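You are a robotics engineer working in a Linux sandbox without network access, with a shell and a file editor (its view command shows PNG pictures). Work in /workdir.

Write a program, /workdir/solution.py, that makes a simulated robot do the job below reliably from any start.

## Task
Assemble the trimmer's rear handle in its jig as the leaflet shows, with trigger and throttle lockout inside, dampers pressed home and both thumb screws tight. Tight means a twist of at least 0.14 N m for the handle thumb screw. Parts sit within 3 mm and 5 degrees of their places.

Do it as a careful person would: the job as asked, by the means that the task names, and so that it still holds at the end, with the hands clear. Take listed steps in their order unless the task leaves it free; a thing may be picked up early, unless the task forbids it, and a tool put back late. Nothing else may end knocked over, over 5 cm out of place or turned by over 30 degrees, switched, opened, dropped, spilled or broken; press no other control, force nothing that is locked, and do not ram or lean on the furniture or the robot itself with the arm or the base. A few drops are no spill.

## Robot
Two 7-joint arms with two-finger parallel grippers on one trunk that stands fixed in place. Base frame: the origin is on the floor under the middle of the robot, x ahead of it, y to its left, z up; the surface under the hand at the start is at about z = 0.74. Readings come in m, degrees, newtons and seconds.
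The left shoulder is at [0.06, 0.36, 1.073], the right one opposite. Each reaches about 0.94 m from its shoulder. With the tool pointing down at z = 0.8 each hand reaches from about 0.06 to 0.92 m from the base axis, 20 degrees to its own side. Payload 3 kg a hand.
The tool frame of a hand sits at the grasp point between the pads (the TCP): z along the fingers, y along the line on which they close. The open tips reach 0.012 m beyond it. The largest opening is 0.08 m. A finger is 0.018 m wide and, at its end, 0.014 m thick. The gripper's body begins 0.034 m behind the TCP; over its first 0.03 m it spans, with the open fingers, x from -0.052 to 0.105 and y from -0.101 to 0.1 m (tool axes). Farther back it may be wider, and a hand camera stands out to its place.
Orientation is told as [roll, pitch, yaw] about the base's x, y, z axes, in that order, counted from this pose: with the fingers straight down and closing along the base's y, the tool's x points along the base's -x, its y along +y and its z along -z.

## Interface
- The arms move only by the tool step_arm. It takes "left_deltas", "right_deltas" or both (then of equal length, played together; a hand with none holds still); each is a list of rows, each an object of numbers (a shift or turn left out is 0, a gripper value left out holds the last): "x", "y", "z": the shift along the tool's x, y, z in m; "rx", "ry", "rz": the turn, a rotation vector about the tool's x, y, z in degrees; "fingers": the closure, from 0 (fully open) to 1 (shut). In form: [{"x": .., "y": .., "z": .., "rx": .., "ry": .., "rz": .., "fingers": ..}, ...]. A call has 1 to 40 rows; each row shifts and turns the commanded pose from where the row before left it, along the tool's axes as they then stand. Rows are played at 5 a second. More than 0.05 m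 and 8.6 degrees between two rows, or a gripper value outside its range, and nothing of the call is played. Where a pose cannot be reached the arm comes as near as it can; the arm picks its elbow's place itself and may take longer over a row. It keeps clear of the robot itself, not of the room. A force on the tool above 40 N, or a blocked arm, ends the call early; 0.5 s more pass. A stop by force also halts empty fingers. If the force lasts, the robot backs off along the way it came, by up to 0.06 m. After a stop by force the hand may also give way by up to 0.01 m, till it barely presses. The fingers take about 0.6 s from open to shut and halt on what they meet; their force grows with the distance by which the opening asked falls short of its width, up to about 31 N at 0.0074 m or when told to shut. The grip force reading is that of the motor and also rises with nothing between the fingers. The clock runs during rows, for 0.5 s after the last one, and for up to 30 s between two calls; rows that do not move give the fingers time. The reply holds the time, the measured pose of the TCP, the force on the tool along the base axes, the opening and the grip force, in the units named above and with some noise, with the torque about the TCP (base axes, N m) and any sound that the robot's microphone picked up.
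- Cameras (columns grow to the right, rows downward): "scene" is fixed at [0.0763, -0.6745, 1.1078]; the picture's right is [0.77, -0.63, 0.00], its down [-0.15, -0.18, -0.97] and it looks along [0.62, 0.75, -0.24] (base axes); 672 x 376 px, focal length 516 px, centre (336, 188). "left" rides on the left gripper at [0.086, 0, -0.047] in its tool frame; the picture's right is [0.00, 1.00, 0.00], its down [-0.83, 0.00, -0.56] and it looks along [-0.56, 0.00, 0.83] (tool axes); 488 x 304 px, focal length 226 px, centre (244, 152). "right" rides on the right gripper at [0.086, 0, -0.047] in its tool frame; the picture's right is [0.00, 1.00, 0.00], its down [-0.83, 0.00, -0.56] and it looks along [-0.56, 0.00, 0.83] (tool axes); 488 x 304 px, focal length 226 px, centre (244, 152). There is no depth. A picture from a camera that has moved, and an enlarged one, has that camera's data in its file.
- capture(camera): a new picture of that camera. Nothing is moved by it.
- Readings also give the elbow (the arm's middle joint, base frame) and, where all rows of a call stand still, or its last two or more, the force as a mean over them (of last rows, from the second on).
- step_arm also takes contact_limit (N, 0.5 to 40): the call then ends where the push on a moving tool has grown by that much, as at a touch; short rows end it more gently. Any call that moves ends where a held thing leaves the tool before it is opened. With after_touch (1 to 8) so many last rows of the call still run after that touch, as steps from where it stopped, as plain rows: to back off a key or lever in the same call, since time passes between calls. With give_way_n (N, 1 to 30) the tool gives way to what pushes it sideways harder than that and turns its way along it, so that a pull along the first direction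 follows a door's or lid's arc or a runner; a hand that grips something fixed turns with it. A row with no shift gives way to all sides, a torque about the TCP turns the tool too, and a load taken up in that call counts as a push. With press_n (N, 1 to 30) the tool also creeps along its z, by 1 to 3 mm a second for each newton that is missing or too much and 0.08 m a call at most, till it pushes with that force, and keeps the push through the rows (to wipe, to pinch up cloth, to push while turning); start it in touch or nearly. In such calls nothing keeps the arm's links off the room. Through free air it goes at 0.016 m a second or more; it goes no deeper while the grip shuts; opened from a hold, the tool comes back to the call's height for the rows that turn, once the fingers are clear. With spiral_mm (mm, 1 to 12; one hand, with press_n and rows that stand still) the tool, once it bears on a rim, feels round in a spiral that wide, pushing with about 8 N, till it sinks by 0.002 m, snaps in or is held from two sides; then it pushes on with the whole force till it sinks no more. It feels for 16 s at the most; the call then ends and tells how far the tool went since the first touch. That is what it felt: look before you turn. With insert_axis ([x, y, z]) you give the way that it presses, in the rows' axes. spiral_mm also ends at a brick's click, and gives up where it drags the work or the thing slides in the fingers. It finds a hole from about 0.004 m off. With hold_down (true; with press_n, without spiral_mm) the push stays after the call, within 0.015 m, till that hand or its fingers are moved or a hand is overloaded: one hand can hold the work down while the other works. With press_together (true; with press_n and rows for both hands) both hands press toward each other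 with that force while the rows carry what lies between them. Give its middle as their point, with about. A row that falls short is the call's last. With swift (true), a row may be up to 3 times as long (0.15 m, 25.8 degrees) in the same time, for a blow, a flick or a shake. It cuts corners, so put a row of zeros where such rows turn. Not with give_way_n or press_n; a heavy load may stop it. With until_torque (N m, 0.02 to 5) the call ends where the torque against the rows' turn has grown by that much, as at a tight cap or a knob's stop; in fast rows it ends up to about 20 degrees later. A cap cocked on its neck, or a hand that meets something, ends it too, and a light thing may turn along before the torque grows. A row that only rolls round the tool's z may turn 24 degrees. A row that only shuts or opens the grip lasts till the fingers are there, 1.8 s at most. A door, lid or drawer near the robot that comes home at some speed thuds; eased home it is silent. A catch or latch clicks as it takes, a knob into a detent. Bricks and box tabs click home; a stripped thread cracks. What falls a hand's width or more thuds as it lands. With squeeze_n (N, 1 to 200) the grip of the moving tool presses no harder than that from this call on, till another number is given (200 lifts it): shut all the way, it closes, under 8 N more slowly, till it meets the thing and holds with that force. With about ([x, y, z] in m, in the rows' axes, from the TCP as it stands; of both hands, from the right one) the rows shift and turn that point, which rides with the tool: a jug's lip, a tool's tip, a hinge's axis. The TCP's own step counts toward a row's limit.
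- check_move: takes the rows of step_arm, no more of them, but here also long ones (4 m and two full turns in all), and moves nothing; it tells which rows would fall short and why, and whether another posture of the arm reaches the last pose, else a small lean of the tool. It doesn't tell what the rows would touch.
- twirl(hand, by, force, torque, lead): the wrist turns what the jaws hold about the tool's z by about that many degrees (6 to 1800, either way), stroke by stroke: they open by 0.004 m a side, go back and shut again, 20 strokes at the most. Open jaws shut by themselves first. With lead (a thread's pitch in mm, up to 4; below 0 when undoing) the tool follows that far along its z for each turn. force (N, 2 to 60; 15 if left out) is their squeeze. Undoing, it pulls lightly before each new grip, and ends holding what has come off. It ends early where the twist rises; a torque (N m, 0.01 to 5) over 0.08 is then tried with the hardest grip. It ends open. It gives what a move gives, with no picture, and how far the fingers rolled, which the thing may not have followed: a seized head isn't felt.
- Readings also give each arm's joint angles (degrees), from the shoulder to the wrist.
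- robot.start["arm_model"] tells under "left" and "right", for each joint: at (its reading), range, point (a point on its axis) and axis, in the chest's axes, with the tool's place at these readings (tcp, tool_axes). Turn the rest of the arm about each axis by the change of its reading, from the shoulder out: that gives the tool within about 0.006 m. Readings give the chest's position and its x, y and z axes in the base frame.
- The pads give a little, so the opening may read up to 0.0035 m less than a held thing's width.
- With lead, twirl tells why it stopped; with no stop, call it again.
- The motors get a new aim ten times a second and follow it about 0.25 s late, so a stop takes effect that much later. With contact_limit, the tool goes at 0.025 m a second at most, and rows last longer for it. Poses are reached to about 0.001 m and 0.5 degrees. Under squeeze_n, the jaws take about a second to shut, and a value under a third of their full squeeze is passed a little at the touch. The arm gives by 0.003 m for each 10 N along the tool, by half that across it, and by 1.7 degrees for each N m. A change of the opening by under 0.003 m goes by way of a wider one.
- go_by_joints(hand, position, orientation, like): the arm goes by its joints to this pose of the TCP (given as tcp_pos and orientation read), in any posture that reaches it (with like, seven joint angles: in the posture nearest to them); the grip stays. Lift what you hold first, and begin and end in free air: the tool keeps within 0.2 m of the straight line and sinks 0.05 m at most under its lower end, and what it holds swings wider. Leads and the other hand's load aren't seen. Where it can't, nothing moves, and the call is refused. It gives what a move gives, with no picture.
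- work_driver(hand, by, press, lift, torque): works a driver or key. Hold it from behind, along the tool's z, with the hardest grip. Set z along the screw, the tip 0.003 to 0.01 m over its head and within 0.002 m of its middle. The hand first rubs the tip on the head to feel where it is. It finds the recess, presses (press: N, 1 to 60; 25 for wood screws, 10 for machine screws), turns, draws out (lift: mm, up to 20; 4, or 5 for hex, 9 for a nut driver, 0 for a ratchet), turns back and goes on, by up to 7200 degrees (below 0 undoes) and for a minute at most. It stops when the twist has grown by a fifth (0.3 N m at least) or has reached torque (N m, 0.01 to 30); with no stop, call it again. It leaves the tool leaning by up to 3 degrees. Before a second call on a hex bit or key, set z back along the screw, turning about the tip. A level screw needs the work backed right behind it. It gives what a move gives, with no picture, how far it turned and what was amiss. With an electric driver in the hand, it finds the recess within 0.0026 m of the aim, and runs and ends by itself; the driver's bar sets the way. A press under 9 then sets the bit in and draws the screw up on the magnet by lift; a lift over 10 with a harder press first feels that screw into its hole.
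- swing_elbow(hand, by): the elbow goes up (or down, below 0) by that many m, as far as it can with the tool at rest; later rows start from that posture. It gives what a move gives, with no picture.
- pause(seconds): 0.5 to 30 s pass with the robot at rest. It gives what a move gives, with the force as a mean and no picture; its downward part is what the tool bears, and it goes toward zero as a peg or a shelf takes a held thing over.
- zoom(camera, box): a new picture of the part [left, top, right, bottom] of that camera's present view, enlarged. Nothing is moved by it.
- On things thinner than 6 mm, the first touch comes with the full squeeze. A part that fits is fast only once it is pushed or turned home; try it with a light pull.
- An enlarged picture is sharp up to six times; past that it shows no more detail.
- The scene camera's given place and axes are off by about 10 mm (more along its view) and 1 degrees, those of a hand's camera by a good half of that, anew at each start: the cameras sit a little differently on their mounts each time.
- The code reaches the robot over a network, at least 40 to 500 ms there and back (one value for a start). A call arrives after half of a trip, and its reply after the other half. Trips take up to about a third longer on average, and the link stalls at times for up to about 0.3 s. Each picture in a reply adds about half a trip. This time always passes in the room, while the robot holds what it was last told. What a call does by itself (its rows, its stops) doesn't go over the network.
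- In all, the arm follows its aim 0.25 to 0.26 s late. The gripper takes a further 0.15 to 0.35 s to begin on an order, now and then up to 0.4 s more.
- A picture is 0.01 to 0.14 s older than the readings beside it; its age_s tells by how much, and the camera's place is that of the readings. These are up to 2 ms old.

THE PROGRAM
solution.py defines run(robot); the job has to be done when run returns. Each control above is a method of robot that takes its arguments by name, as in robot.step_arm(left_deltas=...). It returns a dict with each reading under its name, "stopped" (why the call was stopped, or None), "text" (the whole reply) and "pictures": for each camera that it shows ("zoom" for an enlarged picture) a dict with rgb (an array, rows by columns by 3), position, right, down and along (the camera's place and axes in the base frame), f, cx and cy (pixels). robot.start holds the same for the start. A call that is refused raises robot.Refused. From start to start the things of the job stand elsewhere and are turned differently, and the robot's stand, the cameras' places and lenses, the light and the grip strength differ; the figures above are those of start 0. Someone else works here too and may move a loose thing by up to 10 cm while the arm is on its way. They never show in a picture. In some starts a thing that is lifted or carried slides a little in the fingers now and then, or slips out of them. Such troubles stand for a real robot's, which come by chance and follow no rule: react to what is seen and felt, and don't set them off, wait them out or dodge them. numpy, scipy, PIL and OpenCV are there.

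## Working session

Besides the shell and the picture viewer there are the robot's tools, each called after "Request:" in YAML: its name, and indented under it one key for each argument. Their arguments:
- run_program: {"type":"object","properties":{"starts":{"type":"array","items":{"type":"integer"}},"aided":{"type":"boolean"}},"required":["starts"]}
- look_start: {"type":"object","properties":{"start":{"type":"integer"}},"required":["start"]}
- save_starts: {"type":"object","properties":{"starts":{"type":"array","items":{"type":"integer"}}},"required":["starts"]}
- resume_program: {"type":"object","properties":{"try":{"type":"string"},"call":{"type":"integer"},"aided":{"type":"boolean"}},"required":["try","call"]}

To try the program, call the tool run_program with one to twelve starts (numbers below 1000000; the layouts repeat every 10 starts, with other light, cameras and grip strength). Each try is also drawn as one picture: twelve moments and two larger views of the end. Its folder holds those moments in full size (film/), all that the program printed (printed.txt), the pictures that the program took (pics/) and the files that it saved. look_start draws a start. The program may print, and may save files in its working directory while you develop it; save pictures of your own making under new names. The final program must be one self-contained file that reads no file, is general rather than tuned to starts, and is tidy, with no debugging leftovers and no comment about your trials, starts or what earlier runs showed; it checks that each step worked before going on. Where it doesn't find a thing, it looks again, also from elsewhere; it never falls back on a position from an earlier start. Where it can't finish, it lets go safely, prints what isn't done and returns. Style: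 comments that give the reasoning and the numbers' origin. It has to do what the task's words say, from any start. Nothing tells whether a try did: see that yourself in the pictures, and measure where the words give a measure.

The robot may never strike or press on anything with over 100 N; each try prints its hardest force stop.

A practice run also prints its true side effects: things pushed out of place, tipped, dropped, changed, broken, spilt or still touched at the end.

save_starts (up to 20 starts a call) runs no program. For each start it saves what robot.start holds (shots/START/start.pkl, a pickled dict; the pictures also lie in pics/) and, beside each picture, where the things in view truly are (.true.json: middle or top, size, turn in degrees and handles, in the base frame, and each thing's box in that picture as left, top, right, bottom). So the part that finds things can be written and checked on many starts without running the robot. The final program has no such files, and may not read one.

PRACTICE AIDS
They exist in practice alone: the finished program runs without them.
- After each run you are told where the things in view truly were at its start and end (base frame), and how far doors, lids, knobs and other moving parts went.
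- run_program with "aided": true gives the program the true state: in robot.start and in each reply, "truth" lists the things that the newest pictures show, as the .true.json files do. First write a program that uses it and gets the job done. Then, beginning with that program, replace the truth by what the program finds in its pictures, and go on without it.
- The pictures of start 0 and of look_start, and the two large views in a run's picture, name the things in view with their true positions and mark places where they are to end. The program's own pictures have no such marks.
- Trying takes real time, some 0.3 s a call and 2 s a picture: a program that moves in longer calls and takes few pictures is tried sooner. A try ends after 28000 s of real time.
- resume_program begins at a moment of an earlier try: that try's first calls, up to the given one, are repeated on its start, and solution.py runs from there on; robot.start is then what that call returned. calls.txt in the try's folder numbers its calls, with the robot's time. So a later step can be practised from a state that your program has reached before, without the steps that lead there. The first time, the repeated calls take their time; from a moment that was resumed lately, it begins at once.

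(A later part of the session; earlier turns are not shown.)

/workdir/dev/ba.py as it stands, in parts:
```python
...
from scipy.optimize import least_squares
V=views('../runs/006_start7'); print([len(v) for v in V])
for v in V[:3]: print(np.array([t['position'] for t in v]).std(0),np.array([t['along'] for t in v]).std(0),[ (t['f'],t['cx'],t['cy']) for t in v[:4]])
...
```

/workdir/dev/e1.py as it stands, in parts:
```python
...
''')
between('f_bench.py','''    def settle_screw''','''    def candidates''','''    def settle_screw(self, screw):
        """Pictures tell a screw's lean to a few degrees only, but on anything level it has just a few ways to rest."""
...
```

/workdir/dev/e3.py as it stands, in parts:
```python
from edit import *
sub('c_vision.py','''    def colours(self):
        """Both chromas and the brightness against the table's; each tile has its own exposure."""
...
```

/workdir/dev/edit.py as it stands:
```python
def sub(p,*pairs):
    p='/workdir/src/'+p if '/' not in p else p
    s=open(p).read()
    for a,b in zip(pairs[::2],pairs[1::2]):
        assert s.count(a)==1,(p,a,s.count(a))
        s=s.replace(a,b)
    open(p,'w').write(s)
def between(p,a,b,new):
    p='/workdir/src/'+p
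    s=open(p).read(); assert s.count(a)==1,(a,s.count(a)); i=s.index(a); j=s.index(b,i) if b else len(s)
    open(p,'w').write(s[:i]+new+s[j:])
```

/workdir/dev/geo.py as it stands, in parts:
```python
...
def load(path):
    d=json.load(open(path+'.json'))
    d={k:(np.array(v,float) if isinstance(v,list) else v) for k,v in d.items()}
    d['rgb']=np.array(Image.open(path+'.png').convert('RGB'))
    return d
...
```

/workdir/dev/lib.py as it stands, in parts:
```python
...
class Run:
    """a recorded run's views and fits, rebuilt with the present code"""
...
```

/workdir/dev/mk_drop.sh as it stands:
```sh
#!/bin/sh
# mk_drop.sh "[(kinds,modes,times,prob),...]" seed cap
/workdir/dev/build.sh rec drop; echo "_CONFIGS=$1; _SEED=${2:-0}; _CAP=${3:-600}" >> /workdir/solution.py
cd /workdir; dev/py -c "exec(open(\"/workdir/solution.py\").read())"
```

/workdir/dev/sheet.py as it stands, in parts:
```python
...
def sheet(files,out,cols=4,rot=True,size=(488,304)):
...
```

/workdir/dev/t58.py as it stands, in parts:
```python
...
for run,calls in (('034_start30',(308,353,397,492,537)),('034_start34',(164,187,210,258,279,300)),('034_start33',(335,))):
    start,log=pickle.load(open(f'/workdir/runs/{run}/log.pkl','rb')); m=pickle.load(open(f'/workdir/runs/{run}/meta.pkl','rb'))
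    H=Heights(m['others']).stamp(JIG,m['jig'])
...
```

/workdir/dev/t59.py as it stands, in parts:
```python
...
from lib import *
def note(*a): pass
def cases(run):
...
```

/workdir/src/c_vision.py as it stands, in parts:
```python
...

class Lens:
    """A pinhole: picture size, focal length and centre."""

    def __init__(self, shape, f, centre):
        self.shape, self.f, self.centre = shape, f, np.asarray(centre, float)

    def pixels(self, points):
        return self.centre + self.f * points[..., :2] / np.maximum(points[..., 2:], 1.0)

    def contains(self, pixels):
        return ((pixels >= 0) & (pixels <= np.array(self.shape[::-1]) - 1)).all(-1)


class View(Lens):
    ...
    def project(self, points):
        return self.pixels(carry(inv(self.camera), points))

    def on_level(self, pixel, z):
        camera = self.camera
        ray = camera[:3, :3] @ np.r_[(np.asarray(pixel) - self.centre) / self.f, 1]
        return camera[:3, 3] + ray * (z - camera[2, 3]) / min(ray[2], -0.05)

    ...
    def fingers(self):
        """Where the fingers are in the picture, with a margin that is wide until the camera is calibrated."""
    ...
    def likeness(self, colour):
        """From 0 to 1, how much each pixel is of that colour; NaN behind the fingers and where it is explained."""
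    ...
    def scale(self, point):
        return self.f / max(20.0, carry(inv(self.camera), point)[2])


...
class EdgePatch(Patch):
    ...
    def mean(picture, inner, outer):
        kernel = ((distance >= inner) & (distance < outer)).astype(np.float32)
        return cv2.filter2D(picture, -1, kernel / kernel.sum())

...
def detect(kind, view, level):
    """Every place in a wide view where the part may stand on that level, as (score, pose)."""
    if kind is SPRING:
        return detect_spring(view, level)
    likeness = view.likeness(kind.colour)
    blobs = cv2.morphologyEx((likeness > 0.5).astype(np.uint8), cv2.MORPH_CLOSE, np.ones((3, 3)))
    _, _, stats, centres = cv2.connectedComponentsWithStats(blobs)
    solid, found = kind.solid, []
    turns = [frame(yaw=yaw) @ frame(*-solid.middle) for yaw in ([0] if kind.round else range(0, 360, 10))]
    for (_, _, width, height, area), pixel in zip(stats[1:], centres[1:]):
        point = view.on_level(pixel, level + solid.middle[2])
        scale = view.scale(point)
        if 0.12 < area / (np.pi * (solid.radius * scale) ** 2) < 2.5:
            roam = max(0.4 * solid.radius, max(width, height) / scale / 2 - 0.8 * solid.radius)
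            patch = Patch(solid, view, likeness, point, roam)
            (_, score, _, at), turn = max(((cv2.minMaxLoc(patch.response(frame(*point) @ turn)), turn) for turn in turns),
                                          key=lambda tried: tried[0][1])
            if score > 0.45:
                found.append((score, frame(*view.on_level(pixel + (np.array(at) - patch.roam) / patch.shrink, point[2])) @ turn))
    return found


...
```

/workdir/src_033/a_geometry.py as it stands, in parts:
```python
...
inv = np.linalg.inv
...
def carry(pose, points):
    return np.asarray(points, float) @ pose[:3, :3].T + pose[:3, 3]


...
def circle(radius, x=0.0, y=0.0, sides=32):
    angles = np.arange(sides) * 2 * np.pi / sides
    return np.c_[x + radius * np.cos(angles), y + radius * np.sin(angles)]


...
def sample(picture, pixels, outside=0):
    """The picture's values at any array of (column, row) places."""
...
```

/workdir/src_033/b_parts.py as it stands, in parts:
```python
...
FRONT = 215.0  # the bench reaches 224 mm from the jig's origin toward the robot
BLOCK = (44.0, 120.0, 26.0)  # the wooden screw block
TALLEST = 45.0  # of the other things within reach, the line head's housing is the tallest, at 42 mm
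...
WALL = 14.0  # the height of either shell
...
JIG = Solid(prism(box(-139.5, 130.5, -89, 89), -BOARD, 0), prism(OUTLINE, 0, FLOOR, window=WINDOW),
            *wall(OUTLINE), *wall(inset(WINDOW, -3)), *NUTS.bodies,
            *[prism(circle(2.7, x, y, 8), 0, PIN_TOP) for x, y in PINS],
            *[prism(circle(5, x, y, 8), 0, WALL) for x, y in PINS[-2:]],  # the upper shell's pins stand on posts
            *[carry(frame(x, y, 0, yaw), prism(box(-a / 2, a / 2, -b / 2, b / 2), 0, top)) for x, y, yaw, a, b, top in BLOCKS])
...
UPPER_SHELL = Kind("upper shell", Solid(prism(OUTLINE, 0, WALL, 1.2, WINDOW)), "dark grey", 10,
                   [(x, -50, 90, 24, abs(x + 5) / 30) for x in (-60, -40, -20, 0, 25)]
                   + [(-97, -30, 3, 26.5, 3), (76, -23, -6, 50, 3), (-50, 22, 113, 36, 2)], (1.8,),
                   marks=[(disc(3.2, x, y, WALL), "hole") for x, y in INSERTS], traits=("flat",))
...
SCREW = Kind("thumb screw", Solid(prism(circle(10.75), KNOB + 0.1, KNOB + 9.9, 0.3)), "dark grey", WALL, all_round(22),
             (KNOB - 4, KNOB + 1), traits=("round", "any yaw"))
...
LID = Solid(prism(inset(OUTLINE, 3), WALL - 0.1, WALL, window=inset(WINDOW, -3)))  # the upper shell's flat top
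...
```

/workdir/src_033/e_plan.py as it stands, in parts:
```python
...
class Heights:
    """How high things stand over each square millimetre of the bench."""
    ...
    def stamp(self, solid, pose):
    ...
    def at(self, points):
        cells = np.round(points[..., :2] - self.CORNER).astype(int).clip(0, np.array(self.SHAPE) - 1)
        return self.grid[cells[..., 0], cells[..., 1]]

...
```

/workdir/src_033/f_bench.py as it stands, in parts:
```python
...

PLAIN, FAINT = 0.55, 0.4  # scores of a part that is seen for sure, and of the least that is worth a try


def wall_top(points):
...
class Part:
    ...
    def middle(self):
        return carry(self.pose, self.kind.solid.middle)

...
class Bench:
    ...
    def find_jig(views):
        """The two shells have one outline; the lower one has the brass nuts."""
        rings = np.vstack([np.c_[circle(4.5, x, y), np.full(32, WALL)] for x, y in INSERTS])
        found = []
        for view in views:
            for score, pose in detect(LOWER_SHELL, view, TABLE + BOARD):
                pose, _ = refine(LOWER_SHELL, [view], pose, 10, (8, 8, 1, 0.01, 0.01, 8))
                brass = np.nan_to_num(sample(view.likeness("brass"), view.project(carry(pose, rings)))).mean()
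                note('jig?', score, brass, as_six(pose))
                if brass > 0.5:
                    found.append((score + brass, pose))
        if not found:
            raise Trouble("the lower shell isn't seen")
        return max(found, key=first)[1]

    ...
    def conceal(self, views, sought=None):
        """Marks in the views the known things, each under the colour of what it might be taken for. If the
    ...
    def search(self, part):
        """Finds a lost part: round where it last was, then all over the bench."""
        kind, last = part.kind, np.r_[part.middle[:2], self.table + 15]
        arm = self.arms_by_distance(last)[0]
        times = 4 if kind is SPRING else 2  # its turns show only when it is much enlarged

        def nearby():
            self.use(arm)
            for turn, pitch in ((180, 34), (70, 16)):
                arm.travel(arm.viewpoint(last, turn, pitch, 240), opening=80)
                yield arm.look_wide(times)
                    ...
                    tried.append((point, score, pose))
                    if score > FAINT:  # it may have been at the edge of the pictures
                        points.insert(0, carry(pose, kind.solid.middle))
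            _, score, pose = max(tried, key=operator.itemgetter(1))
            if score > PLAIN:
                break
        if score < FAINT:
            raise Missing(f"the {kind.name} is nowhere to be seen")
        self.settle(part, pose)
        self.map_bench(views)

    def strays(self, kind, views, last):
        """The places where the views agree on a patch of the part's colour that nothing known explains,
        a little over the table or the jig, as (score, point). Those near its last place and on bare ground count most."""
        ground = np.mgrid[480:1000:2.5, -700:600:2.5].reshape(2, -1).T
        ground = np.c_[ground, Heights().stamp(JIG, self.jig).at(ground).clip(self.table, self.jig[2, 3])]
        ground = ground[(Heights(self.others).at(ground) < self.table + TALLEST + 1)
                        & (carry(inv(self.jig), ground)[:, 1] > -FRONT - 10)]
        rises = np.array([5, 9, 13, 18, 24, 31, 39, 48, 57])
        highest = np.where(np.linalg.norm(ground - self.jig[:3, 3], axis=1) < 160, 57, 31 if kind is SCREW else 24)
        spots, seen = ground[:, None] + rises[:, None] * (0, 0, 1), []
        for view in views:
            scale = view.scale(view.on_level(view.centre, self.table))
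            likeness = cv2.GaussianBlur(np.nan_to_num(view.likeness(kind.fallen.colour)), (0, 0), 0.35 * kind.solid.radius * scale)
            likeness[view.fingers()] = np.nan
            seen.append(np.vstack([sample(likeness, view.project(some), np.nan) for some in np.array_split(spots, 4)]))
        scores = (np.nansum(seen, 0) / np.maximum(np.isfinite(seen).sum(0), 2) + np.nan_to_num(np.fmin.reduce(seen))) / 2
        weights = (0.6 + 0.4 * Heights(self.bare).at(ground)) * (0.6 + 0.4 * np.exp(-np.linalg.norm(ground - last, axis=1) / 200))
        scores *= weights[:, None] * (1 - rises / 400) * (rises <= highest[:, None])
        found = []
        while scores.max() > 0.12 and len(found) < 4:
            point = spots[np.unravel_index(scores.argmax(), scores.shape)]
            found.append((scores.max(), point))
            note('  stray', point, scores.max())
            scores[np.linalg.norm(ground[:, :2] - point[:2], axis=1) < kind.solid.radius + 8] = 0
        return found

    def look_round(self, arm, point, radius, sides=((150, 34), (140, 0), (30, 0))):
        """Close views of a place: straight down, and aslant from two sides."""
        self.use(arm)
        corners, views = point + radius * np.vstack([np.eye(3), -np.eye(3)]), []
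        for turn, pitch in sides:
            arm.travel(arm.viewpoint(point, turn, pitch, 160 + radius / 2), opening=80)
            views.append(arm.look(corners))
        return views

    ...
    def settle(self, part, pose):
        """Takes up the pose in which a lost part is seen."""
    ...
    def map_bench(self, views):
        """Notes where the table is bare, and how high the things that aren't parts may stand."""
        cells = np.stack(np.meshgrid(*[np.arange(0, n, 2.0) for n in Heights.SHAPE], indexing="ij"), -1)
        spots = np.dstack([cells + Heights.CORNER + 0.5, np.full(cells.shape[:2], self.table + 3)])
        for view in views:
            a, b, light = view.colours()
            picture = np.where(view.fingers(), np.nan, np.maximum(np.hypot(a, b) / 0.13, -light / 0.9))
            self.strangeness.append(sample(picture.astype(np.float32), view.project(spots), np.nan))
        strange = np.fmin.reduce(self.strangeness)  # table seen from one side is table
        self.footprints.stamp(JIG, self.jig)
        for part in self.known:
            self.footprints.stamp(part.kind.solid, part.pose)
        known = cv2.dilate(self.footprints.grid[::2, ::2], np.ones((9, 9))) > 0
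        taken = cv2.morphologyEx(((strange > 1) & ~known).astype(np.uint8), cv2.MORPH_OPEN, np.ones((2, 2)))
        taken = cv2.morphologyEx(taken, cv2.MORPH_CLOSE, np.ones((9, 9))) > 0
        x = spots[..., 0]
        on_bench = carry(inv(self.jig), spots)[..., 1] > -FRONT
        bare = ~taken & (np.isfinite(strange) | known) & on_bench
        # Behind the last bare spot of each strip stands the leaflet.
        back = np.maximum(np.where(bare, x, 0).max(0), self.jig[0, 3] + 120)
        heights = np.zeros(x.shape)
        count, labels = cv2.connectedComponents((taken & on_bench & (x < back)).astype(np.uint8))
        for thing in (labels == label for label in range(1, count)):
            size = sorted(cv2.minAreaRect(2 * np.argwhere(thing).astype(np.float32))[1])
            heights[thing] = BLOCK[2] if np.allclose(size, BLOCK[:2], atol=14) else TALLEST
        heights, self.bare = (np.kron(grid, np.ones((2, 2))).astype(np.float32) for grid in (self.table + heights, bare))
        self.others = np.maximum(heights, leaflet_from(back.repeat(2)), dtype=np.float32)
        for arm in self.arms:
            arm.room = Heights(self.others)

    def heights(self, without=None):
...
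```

```bash
cd /workdir/dev; cat > e4.py <<'EOF'
from edit import *
between('f_bench.py','    def strays(self, kind, views, last):','        found = []\n        while scores','''    def strays(self, kind, views, last):
        """The places where the views agree on a patch of the part's colour that nothing known explains, a
        little over the table or the jig, as (score, point). Those near its last place count most."""
        ground = np.mgrid[480:1000:2.5, -700:600:2.5].reshape(2, -1).T
        ground = np.c_[ground, Heights().stamp(JIG, self.jig).at(ground).clip(self.table, self.jig[2, 3])]
        ground = ground[(Heights(self.others).at(ground) < self.table + TALLEST + 1)
                        & (carry(inv(self.jig), ground)[:, 1] > -FRONT - 10)]
        rises = np.array([5, 9, 13, 18, 24, 31, 39, 48, 57])  # up to the knob of a screw that stands on the handle
        highest = np.where(np.linalg.norm(ground - self.jig[:3, 3], axis=1) < 160, 57, 31 if kind is SCREW else 24)
        spots, seen = ground[:, None] + rises[:, None] * (0, 0, 1), []
        for view in views:
            radius = kind.solid.radius * view.scale(view.on_level(view.centre, self.table))
            picture = np.where(view.fingers(), np.nan, blobs(view.likeness(kind.fallen.colour), radius))
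            seen.append(np.vstack([sample(picture, view.project(some), np.nan) for some in np.array_split(spots, 4)]))
        scores = (np.nansum(seen, 0) / np.maximum(np.isfinite(seen).sum(0), 2) + np.nan_to_num(np.fmin.reduce(seen))) / 2
        weights = (0.6 + 0.4 * Heights(self.bare).at(ground)) * (0.6 + 0.4 * np.exp(-np.linalg.norm(ground - last, axis=1) / 200))
        scores *= weights[:, None] * (1 - rises / 400) * (rises <= highest[:, None])
        for part in self.known:
            if part.kind is UPPER_SHELL:
                scores *= spots[..., 2] > Heights().stamp(LID, part.pose).at(spots)
''')
sub('c_vision.py','''class Lens:
''','''def blobs(likeness, radius):
    """What is left of a likeness, blurred, without all that is much longer than a thing of that radius."""
    blurred, reach = cv2.GaussianBlur(np.nan_to_num(likeness), (0, 0), 0.35 * radius), int(1.8 * radius)
    ridges = 0
    for x, y in circle(reach, sides=24)[:12].round().astype(int):
        ends = np.zeros((2 * abs(y) + 1, 2 * abs(x) + 1), np.uint8)
        ends[abs(y) + y, abs(x) + x] = ends[abs(y) - y, abs(x) - x] = 1
        ridges = np.maximum(ridges, cv2.erode(blurred, ends))
    return blurred - ridges


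class Lens:
''','''    blobs = cv2.morphologyEx((likeness > 0.5).astype(np.uint8), cv2.MORPH_CLOSE, np.ones((3, 3)))
    _, _, stats, centres = cv2.connectedComponentsWithStats(blobs)''','''    coloured = cv2.morphologyEx((likeness > 0.5).astype(np.uint8), cv2.MORPH_CLOSE, np.ones((3, 3)))
    _, _, stats, centres = cv2.connectedComponentsWithStats(coloured)''')
sub('f_bench.py','''        self.settle(part, pose)
        self.map_bench(views)
''','''        self.settle(part, pose)
        if (Heights(self.others).at(part.points) > part.middle[2]).mean() > 0.3:  # it was mapped as some other thing
            self.map_bench(views)
''')
EOF
./py e4.py; sed -i 's/^def note(\*a): pass/import lib; lib.note=lambda *a:None/' t59.py
cat > sum59.py <<'EOF'
import re,sys,numpy as np
for f in sys.argv[1:]:
    M=[]
    for l in open(f):
        if l.startswith('0') and 'shell' not in l:
            S=eval(l[l.rindex('['):]); k=re.search(r'rank (\S)',l)[1]
            m=(S[0]/(S+[0.12])[1]) if k=='0' else 0; M.append(m)
            if f==sys.argv[-1] and (m<1.25 or '797.]' in l): print(l.strip())
    print(f,len(M),np.percentile(M,[10,25,50]).round(2))
EOF
time ./py t59.py $(ls ../runs/0{2,3}*/log.pkl | sed 's#../runs/##g; s#/log.pkl##g') > /tmp/s1.txt; python3 sum59.py /tmp/s0.txt /tmp/s1.txt; grep shell /tmp/s1.txt | head -4
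```

```text
/tmp/s0.txt 62 [1.02 1.39 1.76]
022_start3 183 rigger [728. -85.   9.] rank -  []
025_start19 113  screw [ 421. -194.    8.] rank -  [0.4, 0.27, 0.26, 0.26]
026_start17 246  screw [ 705. -278.  777.] rank 0 [-8.  3.  6.] [0.41, 0.4, 0.29, 0.24]
028_start31 168  screw [ 781. -220.  757.] rank 0 [-1.  8. -8.] [0.51, 0.41, 0.38, 0.35]
028_start38 203  screw [ 888. -250.  757.] rank 0 [ -3.   0. -12.] [0.68, 0.6, 0.35, 0.31]
028_start38 234  screw [ 690. -283.  757.] rank 0 [  0.  -7. -12.] [0.46, 0.41, 0.39, 0.33]
028_start38 365  screw [732.  -9. 797.] rank 0 [-10.  -8.   3.] [0.54, 0.47, 0.38, 0.25]
028_start40 354  screw [ 929. -152.  751.] rank 0 [ 8. 10.  2.] [0.59, 0.56, 0.52, 0.4]
028_start41 255  screw [ 809. -216.  757.] rank 1 [ -6.   6. -12.] [0.51, 0.5, 0.46, 0.44]
034_start30 218  screw [ 839. -178.  757.] rank -  [0.54, 0.41, 0.34, 0.33]
034_start31 124  screw [758. -80. 797.] rank 2 [ -0. -10.  12.] [0.42, 0.38, 0.37, 0.37]
034_start36 241  screw [715. -89. 797.] rank 1 [  0.  -6. -14.] [0.29, 0.27, 0.24, 0.24]
/tmp/s1.txt 62 [1.03 1.44 1.96]
023_start14 333  shell [785. 324. 747.] rank -  []
023_start14 376  shell [710. 155. 747.] rank -  []
026_start17 94  shell [702. 181. 757.] rank -  []
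026_start17 128  shell [700. 178. 747.] rank -  []
numpy/_core/fromnumeric.py:86: RuntimeWarning: overflow encountered in reduce
  return ufunc.reduce(obj, axis, dtype, out, **passkwargs)
<string>:1453: RuntimeWarning: invalid value encountered in multiply

real	0m27.523s
user	0m26.942s
sys	0m0.719s
```

```bash
cd /workdir/dev; sed -i 's/cv2.erode(blurred, ends))/cv2.erode(blurred, ends, borderType=cv2.BORDER_REPLICATE))/' ../src/c_vision.py; cat > t60.py <<'EOF'
from t59 import *
ims=[]
for a in sys.argv[1:]:
    run,call=a.split(':')
    for r,b,part,views,t in cases(run):
        if views[0].call==int(call):
            S=b.strays(part.kind,b.conceal(views),np.r_[part.middle[:2],b.table+15])
            for v in views:
                rad=part.kind.solid.radius*v.scale(v.on_level(v.centre,b.table)); L=v.likeness(part.kind.fallen.colour)
                im=v.rgb.copy()//2; im[...,0]+=(127*np.nan_to_num(L)).astype(np.uint8); im[...,1]+=(127*blobs(L,rad).clip(0,1)).astype(np.uint8)
                for k,(s,p) in enumerate(S): cv2.putText(im,str(k),tuple(v.project(p).astype(int).tolist()),0,1,(255,255,255),2)
                cv2.circle(im,tuple(v.project(t).astype(int).tolist()),50,(0,255,255),2)
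                ims.append(cv2.resize(im,None,fx=.6,fy=.6,interpolation=cv2.INTER_AREA))
sheet(ims,'a',2)
EOF
./py t60.py 034_start30:218 034_start31:124 034_start36:241
```

```text
(no output)
```

View /workdir/pics/a.png

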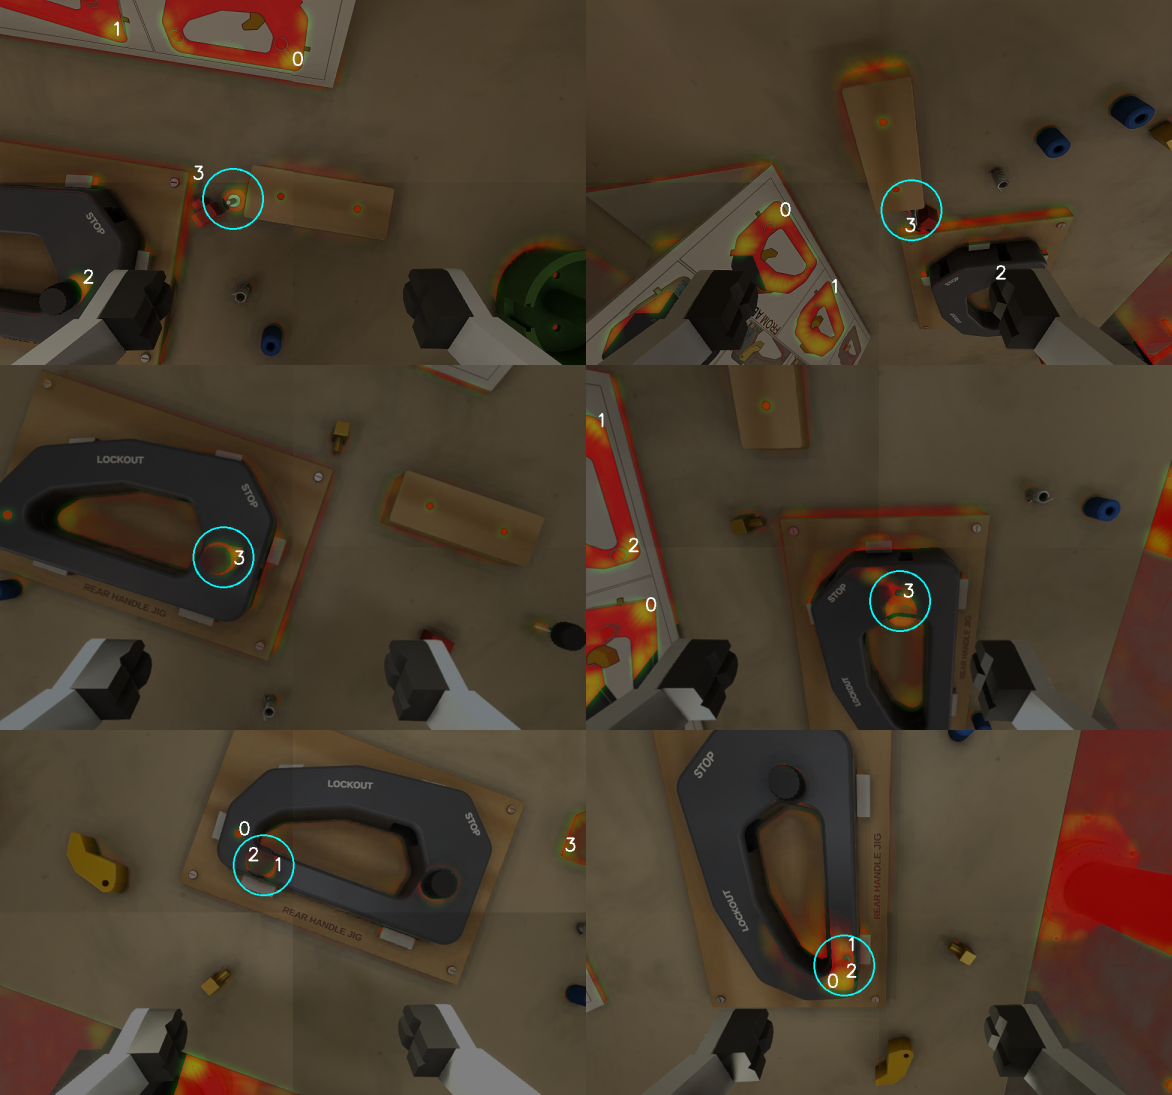

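```bash
cd /workdir/dev; cat > e5.py <<'EOF'
from edit import *
between('c_vision.py','def blobs(likeness, radius):','class Lens:','')
between('f_bench.py','    def strays(self, kind, views, last):','    def look_round','''    def landing_spots(self, kind):
        """Where a fallen part's middle may be: a grid over table and board at several heights, and which of
        these spots count. Near the bench's edge and the leaflet only low ones do, since high ones would be
        seen against the floor or the drawings."""
        def on_bench(points):
            return ((Heights(self.others).at(points + (20, 0, 0)) < self.table + TALLEST + 1)
                    & (carry(inv(self.jig), points)[:, 1] > -FRONT - 10))

        ground = np.mgrid[480:1000:2.5, -700:600:2.5].reshape(2, -1).T
        ground = np.c_[ground, Heights().stamp(JIG, self.jig).at(ground).clip(self.table, self.jig[2, 3])]
        ground = ground[on_bench(ground)]
        highest = np.where(on_bench(ground + (50, 0, 0)) & on_bench(ground - (35, 0, 0)), 31 if kind is SCREW else 24, 13)
        highest[np.linalg.norm(ground - self.jig[:3, 3], axis=1) < 140] = RISES[-1]
        spots = ground[:, None] + RISES[:, None] * (0, 0, 1)
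        possible = RISES <= highest[:, None]
        for part in self.known:
            if part.kind is UPPER_SHELL:
                possible &= spots[..., 2] > Heights().stamp(LID, part.pose).at(spots)
        return spots, possible

    def strays(self, kind, views, last):
        """The places where the views agree on a patch of the part's colour that nothing known explains, as
        (score, point). Low ones, near its last place and on bare ground, count most."""
        (spots, possible), seen = self.landing_spots(kind), []
        for view in views:
            blur = 0.35 * kind.solid.radius * view.scale(view.on_level(view.centre, self.table))
            likeness = cv2.GaussianBlur(np.nan_to_num(view.likeness(kind.fallen.colour)), (0, 0), blur)
            likeness[view.fingers()] = np.nan
            seen.append(np.vstack([sample(likeness, view.project(some), np.nan) for some in np.array_split(spots, 4)]))
        scores = (np.nansum(seen, 0) / np.maximum(np.isfinite(seen).sum(0), 2) + np.nan_to_num(np.fmin.reduce(seen))) / 2
        nearness = np.exp(-np.linalg.norm(spots[:, :1] - last, axis=2) / 200)
        scores *= possible * (1 - RISES / 400) * (0.6 + 0.4 * nearness) * (0.6 + 0.4 * Heights(self.bare).at(spots[:, :1]))
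        found, lid = [], self.jig[2, 3] + 2 * WALL
        while scores.max() > 0.12 and len(found) < 4:
            point = spots[np.unravel_index(scores.argmax(), scores.shape)]
            if kind is SCREW and point[2] > lid:  # too faint there to tell whether it stands on its knob or its tip
                point[2] = lid + 17
            found.append((scores.max(), point))
            note('  stray', point, scores.max())
            scores[np.linalg.norm(spots[:, 0, :2] - point[:2], axis=1) < kind.solid.radius + 8] = 0
        return found

''')
sub('f_bench.py','''PLAIN, FAINT = 0.55, 0.4  # scores of a part that is seen for sure, and of the least that is worth a try
''','''PLAIN, FAINT = 0.55, 0.4  # scores of a part that is seen for sure, and of the least that is worth a try
RISES = np.array([5, 9, 13, 18, 24, 31, 39, 48, 57])  # from a lying spring's middle to a screw's knob on the handle
''','''np.r_[part.middle[:2], self.table + 15]''','''np.r_[part.middle[:2], min(self.heights().at(part.middle), self.table + TALLEST) + 15]''')
EOF
./py e5.py; ./py t59.py $(ls ../runs/0{2,3}*/log.pkl | sed 's#../runs/##g; s#/log.pkl##g') > /tmp/s1.txt; python3 sum59.py /tmp/s0.txt /tmp/s1.txt
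```

```text
/tmp/s0.txt 62 [1.02 1.39 1.76]
022_start3 183 rigger [728. -85.   9.] rank -  []
025_start19 113  screw [ 421. -194.    8.] rank -  [0.28, 0.27, 0.26, 0.19]
028_start34 199  screw [ 764. -203.  757.] rank 0 [  4.  10. -12.] [0.56, 0.54, 0.36, 0.29]
028_start38 203  screw [ 888. -250.  757.] rank 0 [ -3.   0. -12.] [0.69, 0.61, 0.38, 0.33]
028_start38 365  screw [732.  -9. 797.] rank 0 [-4. -6.  0.] [0.67, 0.55, 0.36, 0.31]
028_start40 354  screw [ 929. -152.  751.] rank 1 [11. 10.  2.] [0.7, 0.7, 0.56, 0.55]
028_start41 255  screw [ 809. -216.  757.] rank 1 [  8.   1. -12.] [0.63, 0.56, 0.48, 0.46]
034_start30 218  screw [ 839. -178.  757.] rank -  [0.62, 0.52, 0.5, 0.35]
034_start31 124  screw [758. -80. 797.] rank 0 [ 7. -8.  0.] [0.56, 0.46, 0.37, 0.29]
034_start36 241  screw [715. -89. 797.] rank 0 [ 0. -6.  0.] [0.4, 0.35, 0.35, 0.28]
/tmp/s1.txt 62 [1.13 1.51 2.03]
```

```bash
cd /workdir/dev; ./py t60.py 034_start30:218 028_start40:354; cp ../pics/a.png /tmp/a0.png; cat > t61.py <<'EOF'
from lib import *
ims=[]
for run in ('034_start30','028_start40','034_start32','034_start33'):
    m=pickle.load(open(f'/workdir/runs/{run}/meta.pkl','rb'))
    im=np.dstack([((m['others']-735)*3).clip(0,255)]*2+[m['bare']*120]).astype(np.uint8)[100:,100:1270]
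    ims.append(cv2.resize(im,None,fx=.5,fy=.5))
sheet(ims,'a',2)
a=cv2.imread('/workdir/pics/a.png'); b=cv2.imread('/tmp/a0.png'); cv2.imwrite('/workdir/pics/a.png',np.vstack([b[:,:1170],a]))
EOF
./py t61.py
```

```text
Traceback (most recent call last):
  File "/workdir/dev/t60.py", line 10, in <module>
    im=v.rgb.copy()//2; im[...,0]+=(127*np.nan_to_num(L)).astype(np.uint8); im[...,1]+=(127*blobs(L,rad).clip(0,1)).astype(np.uint8)
                                                                                            ^^^^^
NameError: name 'blobs' is not defined. Did you mean: 'glob'?
```

View /workdir/pics/a.png

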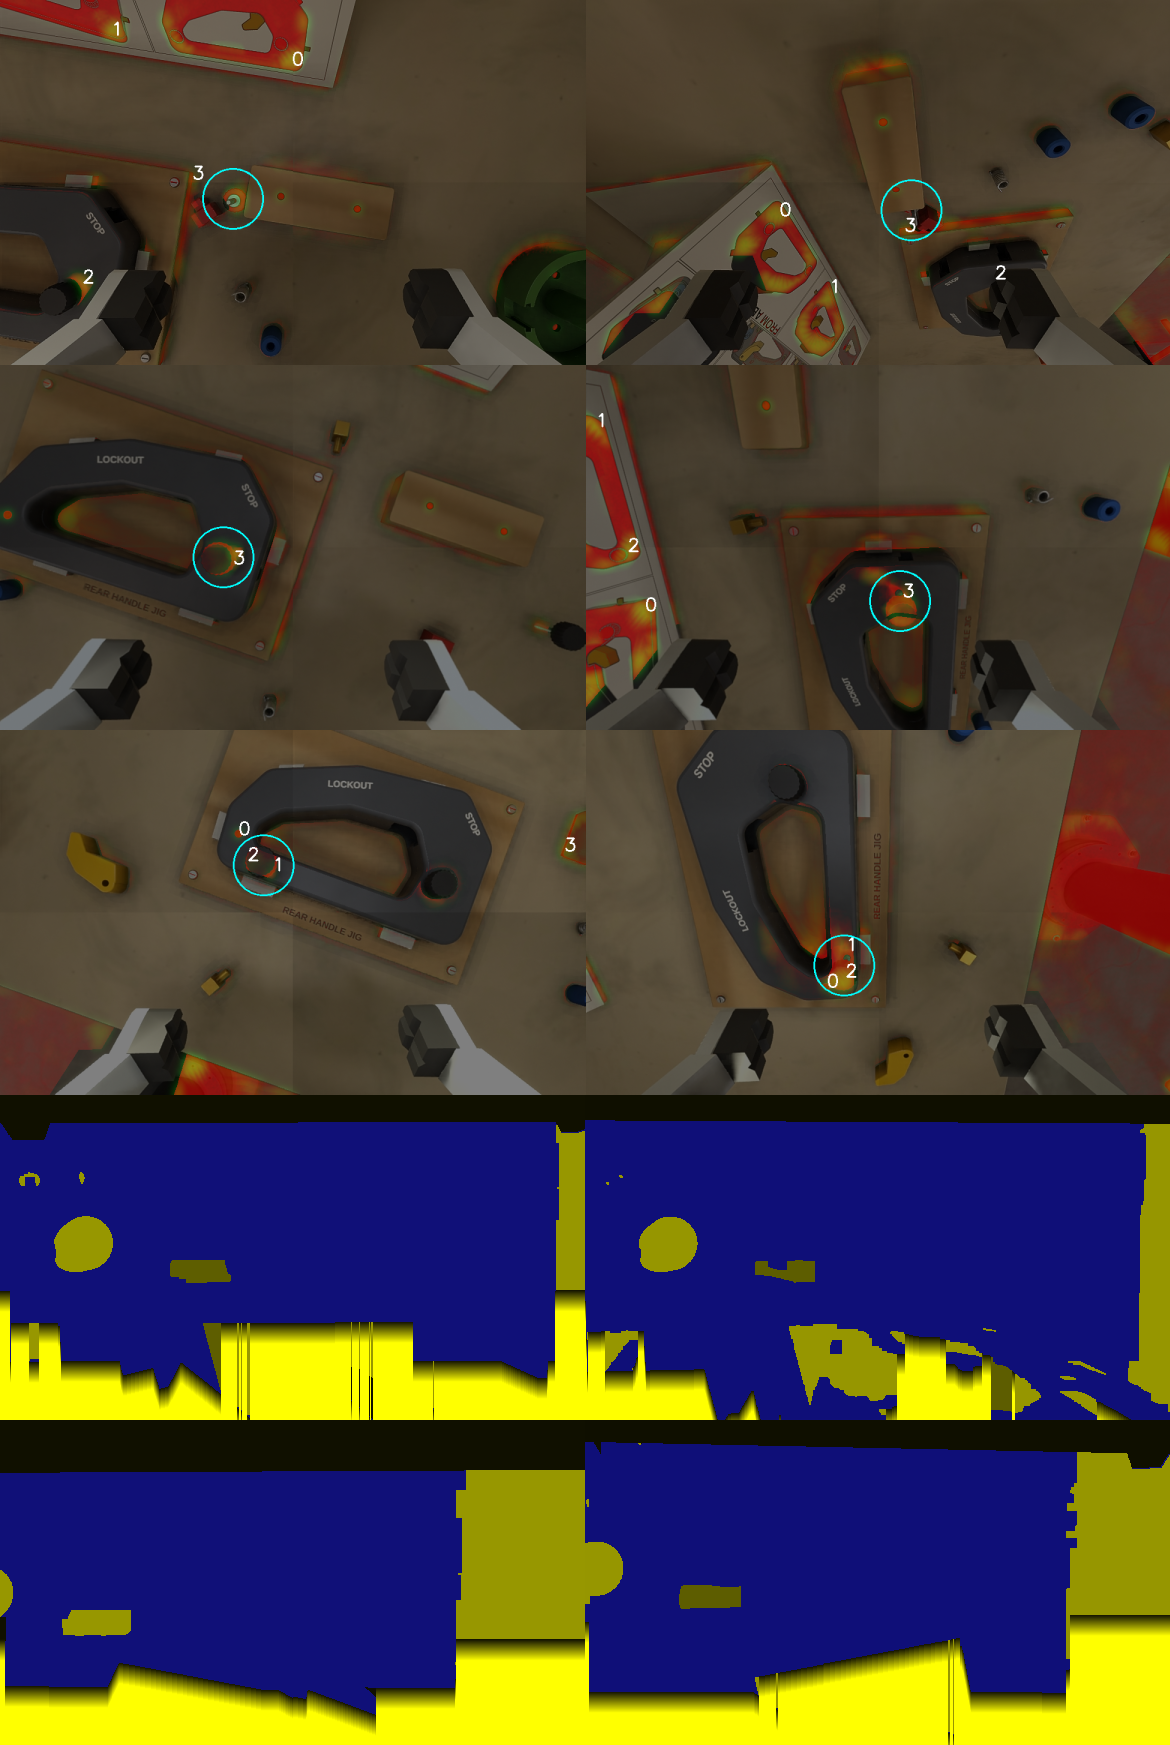

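```bash
cd /workdir/dev; cat > t61.py <<'EOF'
from lib import *
import lib; lib.note=lambda *a:None
def survey(r):
    b=r.job.bench; views=[r.view(i) for i in range(6)]
    b.scan=lambda s:views; b.find_jig=lambda v:b.jig; b.survey(0); return b
if __name__=='__main__':
  ims=[]
  for run in ('034_start30','034_start31','034_start32','034_start33','034_start34','023_start15','034_start36','026_start17','028_start38','025_start19','028_start40','028_start41'):
    b=survey(Run(run))
    im=np.dstack([((b.heights().grid-735)*3).clip(0,255)]*2+[b.bare*120]).astype(np.uint8)[100:,100:1270]
    ims.append(cv2.resize(im,None,fx=.4,fy=.4))
  sheet(ims,'a',3)
EOF
./py t61.py
```

```text
(no output)
```

View /workdir/pics/a.png

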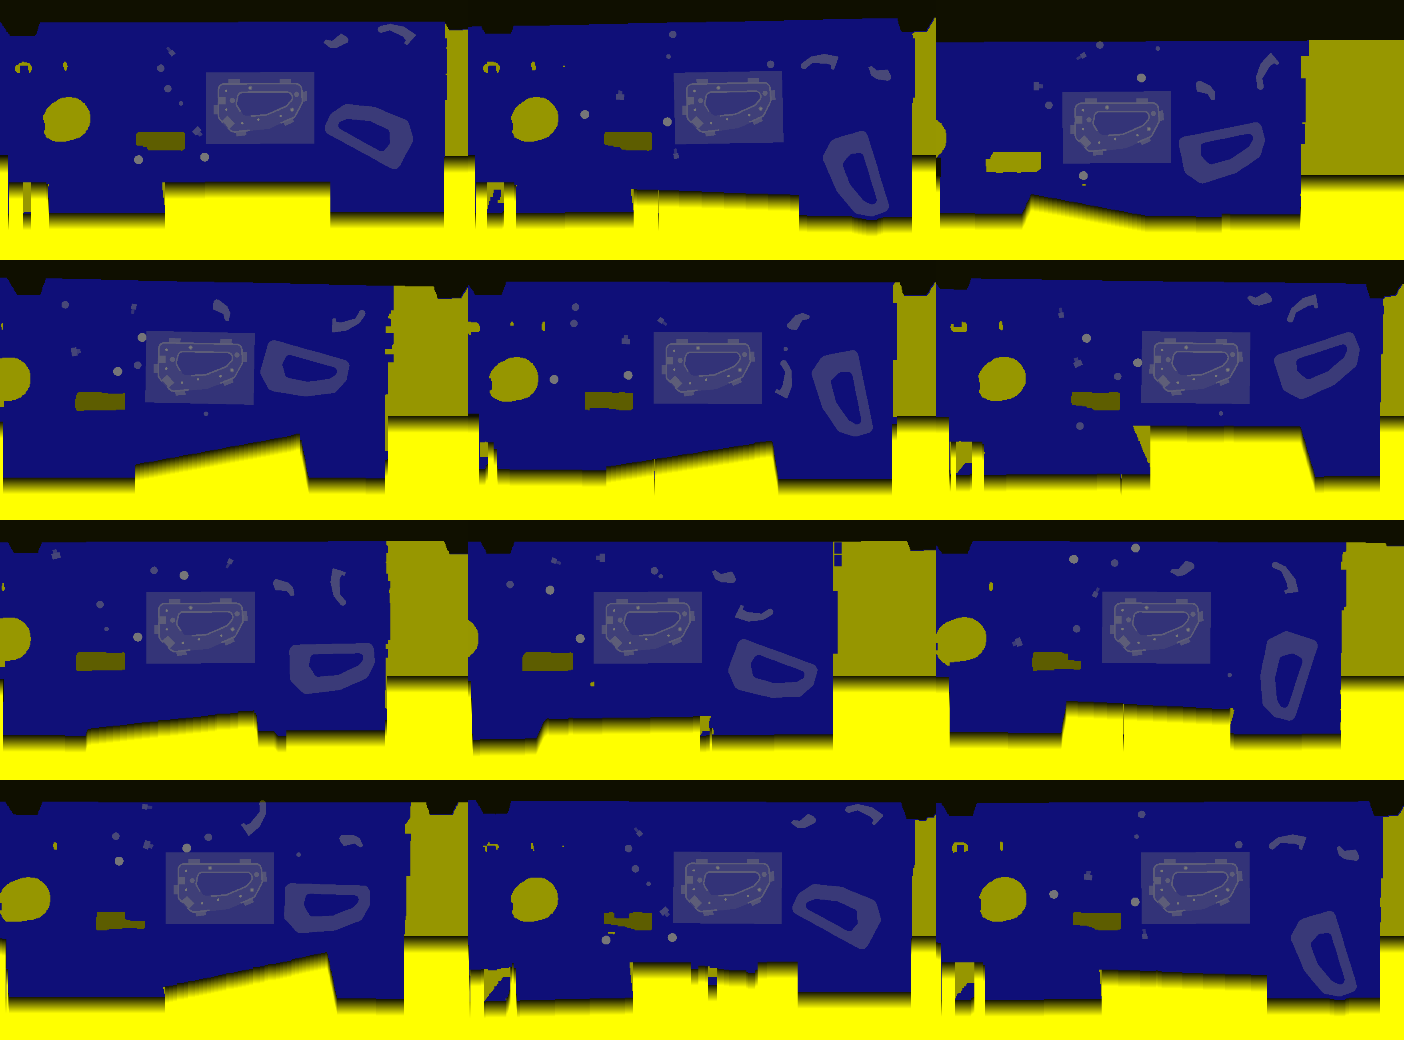

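```bash
cd /workdir/dev; cat > e6.py <<'EOF'
from edit import *
sub('f_bench.py','''            size = sorted(cv2.minAreaRect(2 * np.argwhere(thing).astype(np.float32))[1])
            heights[thing] = BLOCK[2] if np.allclose(size, BLOCK[:2], atol=14) else TALLEST
''','''            rectangle = cv2.minAreaRect(cv2.findNonZero(thing.astype(np.uint8)))
            if np.allclose(2 * np.sort(rectangle[1]), BLOCK[:2], atol=14):  # in places its wood looks like the table
                cv2.fillConvexPoly(heights, cv2.boxPoints(rectangle).round().astype(np.int32), BLOCK[2])
            else:
                heights[thing] = TALLEST
''')
EOF
./py e6.py; sed -i "s/for run in ('034_start30'.*/for run in sys.argv[1:]:/" t61.py; ./py t61.py 028_start40 025_start19 028_start38;  ./mk_drop.sh "[('return spring','way,seat,seat',2,1)]" 12 330
```

```text
2246 solution.py
```

Request:
run_program:
  starts: [35,37,38,39]
  aided: true

```text
start 35: the program ran to its end; ended at 578 s after 481 calls; force stops 0; side effects: none; picture: runs/035_start35/film.png
truly, at the start (base frame, m): upper handle shell middle [0.768, 0.311, 0.747], turned -72.0 degrees; throttle trigger middle [0.596, 0.16, 0.749], turned 31.0 degrees; throttle lockout lever middle [0.623, 0.263, 0.749], turned 103.0 degrees; return spring middle [0.884, 0.062, 0.749], turned 138.0 degrees; stop switch middle [0.756, -0.295, 0.749], turned 113.0 degrees; throttle cable guide middle [0.634, -0.336, 0.749], turned -173.0 degrees; vibration damper middle [0.915, -0.29, 0.749], turned 17.0 degrees; vibration damper middle [0.791, -0.194, 0.749], turned 148.0 degrees; handle thumb screw middle [0.695, -0.274, 0.757], turned 46.0 degrees; handle thumb screw middle [0.758, -0.145, 0.757], turned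 47.0 degrees; lower handle shell middle [0.769, 0.001, 0.763], turned -90.0 degrees; line eyelet middle [0.665, -0.41, 0.75], turned -90.0 degrees; line eyelet middle [0.665, -0.485, 0.75], turned -84.0 degrees
truly, at the end (base frame, m): upper handle shell middle [0.768, 0.311, 0.747], turned -72.0 degrees; throttle trigger middle [0.596, 0.16, 0.749], turned 31.0 degrees; throttle lockout lever middle [0.623, 0.263, 0.749], turned 103.0 degrees; return spring middle [0.803, -0.011, 0.765], turned -90.0 degrees; stop switch middle [0.756, -0.295, 0.749], turned 113.0 degrees; throttle cable guide middle [0.634, -0.336, 0.749], turned -173.0 degrees; vibration damper middle [0.915, -0.29, 0.749], turned 17.0 degrees; vibration damper middle [0.791, -0.194, 0.749], turned 148.0 degrees; handle thumb screw middle [0.695, -0.274, 0.757], turned 46.0 degrees; handle thumb screw middle [0.758, -0.145, 0.757], turned 47.0 degrees; feed spring middle [0.67, -0.59, 0.747], turned -90.0 degrees; line eyelet middle [0.665, -0.485, 0.75], turned -84.0 degrees; line eyelet middle [0.665, -0.41, 0.75], turned -90.0 degrees; cracked pulley middle [0.795, 0.695, 0.756], turned -90.0 degrees; line head housing middle [0.795, -0.48, 0.761], turned -80.0 degrees; scrap tray middle [0.81, 0.86, 0.754], turned -90.0 degrees
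Trying again: the part has slipped out of the fingers.
Stopped: cap. Not done: return spring.
calls 481 cpu 143.3
MB 713

start 37: the program ran to its end; ended at 339 s after 213 calls; force stops 0; side effects: none; picture: runs/035_start37/film.png
truly, at the start (base frame, m): upper handle shell middle [0.888, 0.108, 0.747], turned -110.0 degrees; throttle trigger middle [0.641, -0.011, 0.749], turned 13.0 degrees; throttle lockout lever middle [0.734, 0.066, 0.749], turned -114.0 degrees; return spring middle [0.904, -0.338, 0.749], turned -150.0 degrees; stop switch middle [0.594, -0.319, 0.749], turned -180.0 degrees; throttle cable guide middle [0.603, -0.431, 0.749], turned 66.0 degrees; vibration damper middle [0.661, -0.545, 0.749], turned -75.0 degrees; vibration damper middle [0.628, -0.183, 0.749], turned -154.0 degrees; handle thumb screw middle [0.796, -0.37, 0.757], turned -125.0 degrees; handle thumb screw middle [0.675, -0.446, 0.757], turned 97.0 degrees; line eyelet middle [0.665, -0.61, 0.75], turned -90.0 degrees; line eyelet middle [0.665, -0.685, 0.75], turned -84.0 degrees; screw block middle [0.85, -0.45, 0.753], turned -90.0 degrees; lower handle shell middle [0.769, -0.199, 0.763], turned -90.0 degrees
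truly, at the end (base frame, m): upper handle shell middle [0.888, 0.108, 0.747], turned -110.0 degrees; throttle trigger middle [0.641, -0.011, 0.749], turned 13.0 degrees; throttle lockout lever middle [0.734, 0.066, 0.749], turned -114.0 degrees; return spring middle [0.951, -0.294, 0.745], turned 92.0 degrees; stop switch middle [0.594, -0.319, 0.749], turned -180.0 degrees; throttle cable guide middle [0.603, -0.431, 0.749], turned 66.0 degrees; vibration damper middle [0.661, -0.545, 0.749], turned -75.0 degrees; vibration damper middle [0.628, -0.183, 0.749], turned -154.0 degrees; handle thumb screw middle [0.796, -0.37, 0.757], turned -125.0 degrees; handle thumb screw middle [0.675, -0.446, 0.757], turned 97.0 degrees; line eyelet middle [0.665, -0.61, 0.75], turned -90.0 degrees; line eyelet middle [0.665, -0.685, 0.75], turned -84.0 degrees; feed spring middle [0.67, -0.79, 0.747], turned -90.0 degrees; line head housing middle [0.795, -0.68, 0.761], turned -80.0 degrees; scrap tray middle [0.81, 0.66, 0.754], turned -90.0 degrees; cracked pulley middle [0.795, 0.495, 0.756], turned -90.0 degrees
Trying again: the part has slipped out of the fingers.
Trying again: there is no way to take the return spring.
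Trying again: there is no way to take the return spring.
Stopped: there is no way to take the return spring. Not done: return spring.
calls 213 cpu 53.4
MB 533

start 38: the program ran to its end; ended at 344 s after 215 calls; force stops 0; side effects: none; picture: runs/035_start38/film.png
truly, at the start (base frame, m): upper handle shell middle [0.886, 0.216, 0.747], turned 162.0 degrees; throttle trigger middle [0.621, -0.034, 0.749], turned 49.0 degrees; throttle lockout lever middle [0.643, 0.22, 0.749], turned 9.0 degrees; return spring middle [0.888, 0.084, 0.749], turned -93.0 degrees; stop switch middle [0.807, -0.447, 0.749], turned -161.0 degrees; throttle cable guide middle [0.681, -0.249, 0.749], turned 154.0 degrees; vibration damper middle [0.771, -0.297, 0.749], turned 70.0 degrees; vibration damper middle [0.608, -0.203, 0.749], turned 8.0 degrees; handle thumb screw middle [0.597, -0.306, 0.757], turned 25.0 degrees; handle thumb screw middle [0.57, -0.151, 0.757], turned -26.0 degrees; line eyelet middle [0.665, -0.51, 0.75], turned -90.0 degrees; line eyelet middle [0.665, -0.585, 0.75], turned -84.0 degrees
truly, at the end (base frame, m): upper handle shell middle [0.886, 0.216, 0.747], turned 162.0 degrees; throttle trigger middle [0.621, -0.034, 0.749], turned 49.0 degrees; throttle lockout lever middle [0.643, 0.22, 0.749], turned 9.0 degrees; return spring middle [0.799, -0.104, 0.765], turned -90.0 degrees; stop switch middle [0.807, -0.447, 0.749], turned -161.0 degrees; throttle cable guide middle [0.681, -0.249, 0.749], turned 154.0 degrees; vibration damper middle [0.771, -0.297, 0.749], turned 70.0 degrees; vibration damper middle [0.608, -0.203, 0.749], turned 8.0 degrees; handle thumb screw middle [0.597, -0.306, 0.757],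 turned 25.0 degrees; line eyelet middle [0.665, -0.585, 0.75], turned -84.0 degrees; line eyelet middle [0.665, -0.51, 0.75], turned -90.0 degrees; cracked pulley middle [0.795, 0.595, 0.756], turned -90.0 degrees; line head housing middle [0.795, -0.58, 0.761], turned -80.0 degrees; scrap tray middle [0.81, 0.76, 0.754], turned -90.0 degrees; friction plate middle [0.905, 0.595, 0.747], turned -90.0 degrees
Trying again: the part has slipped out of the fingers.
Trying again: the part has slipped out of the fingers.
The handle is assembled and both thumb screws are tight.
calls 215 cpu 34.3
MB 375

start 39: the program ran to its end; ended at 411 s after 334 calls; force stops 0; side effects: none; picture: runs/035_start39/film.png
truly, at the start (base frame, m): upper handle shell middle [0.823, 0.169, 0.747], turned -92.0 degrees; throttle trigger middle [0.653, 0.227, 0.749], turned -167.0 degrees; throttle lockout lever middle [0.595, -0.01, 0.749], turned -55.0 degrees; return spring middle [0.687, 0.097, 0.749], turned -144.0 degrees; stop switch middle [0.664, -0.278, 0.749], turned -21.0 degrees; throttle cable guide middle [0.569, -0.281, 0.749], turned 86.0 degrees; vibration damper middle [0.642, -0.13, 0.749], turned 103.0 degrees; vibration damper middle [0.641, -0.36, 0.749], turned 160.0 degrees; handle thumb screw middle [0.703, -0.352, 0.757], turned -94.0 degrees; handle thumb screw middle [0.669, -0.183, 0.757], turned -113.0 degrees; line eyelet middle [0.665, -0.51, 0.75], turned -90.0 degrees; lower handle shell middle [0.769, -0.099, 0.763], turned -90.0 degrees
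truly, at the end (base frame, m): upper handle shell middle [0.823, 0.169, 0.747], turned -92.0 degrees; throttle trigger middle [0.653, 0.227, 0.749], turned -167.0 degrees; throttle lockout lever middle [0.595, -0.01, 0.749], turned -55.0 degrees; return spring middle [0.676, -0.354, 0.749], turned 109.0 degrees; stop switch middle [0.664, -0.278, 0.749], turned -21.0 degrees; throttle cable guide middle [0.569, -0.281, 0.749], turned 86.0 degrees; vibration damper middle [0.642, -0.13, 0.749], turned 103.0 degrees; vibration damper middle [0.641, -0.36, 0.749], turned 160.0 degrees; handle thumb screw middle [0.703, -0.352, 0.757], turned -94.0 degrees; handle thumb screw middle [0.669, -0.183, 0.757], turned -113.0 degrees; line eyelet middle [0.665, -0.585, 0.75], turned -84.0 degrees; feed spring middle [0.67, -0.69, 0.747], turned -90.0 degrees; line eyelet middle [0.665, -0.51, 0.75], turned -90.0 degrees; line head housing middle [0.795, -0.58, 0.761], turned -80.0 degrees; cracked pulley middle [0.795, 0.595, 0.756], turned -90.0 degrees; scrap tray middle [0.81, 0.76, 0.754], turned -90.0 degrees
Trying again: the part has slipped out of the fingers.
Trying again: the part has slipped out of the fingers.
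Trying again: the fingers closed to 0 mm on the return spring.
Stopped: cap. Not done: return spring.
calls 334 cpu 62.0
MB 427
```

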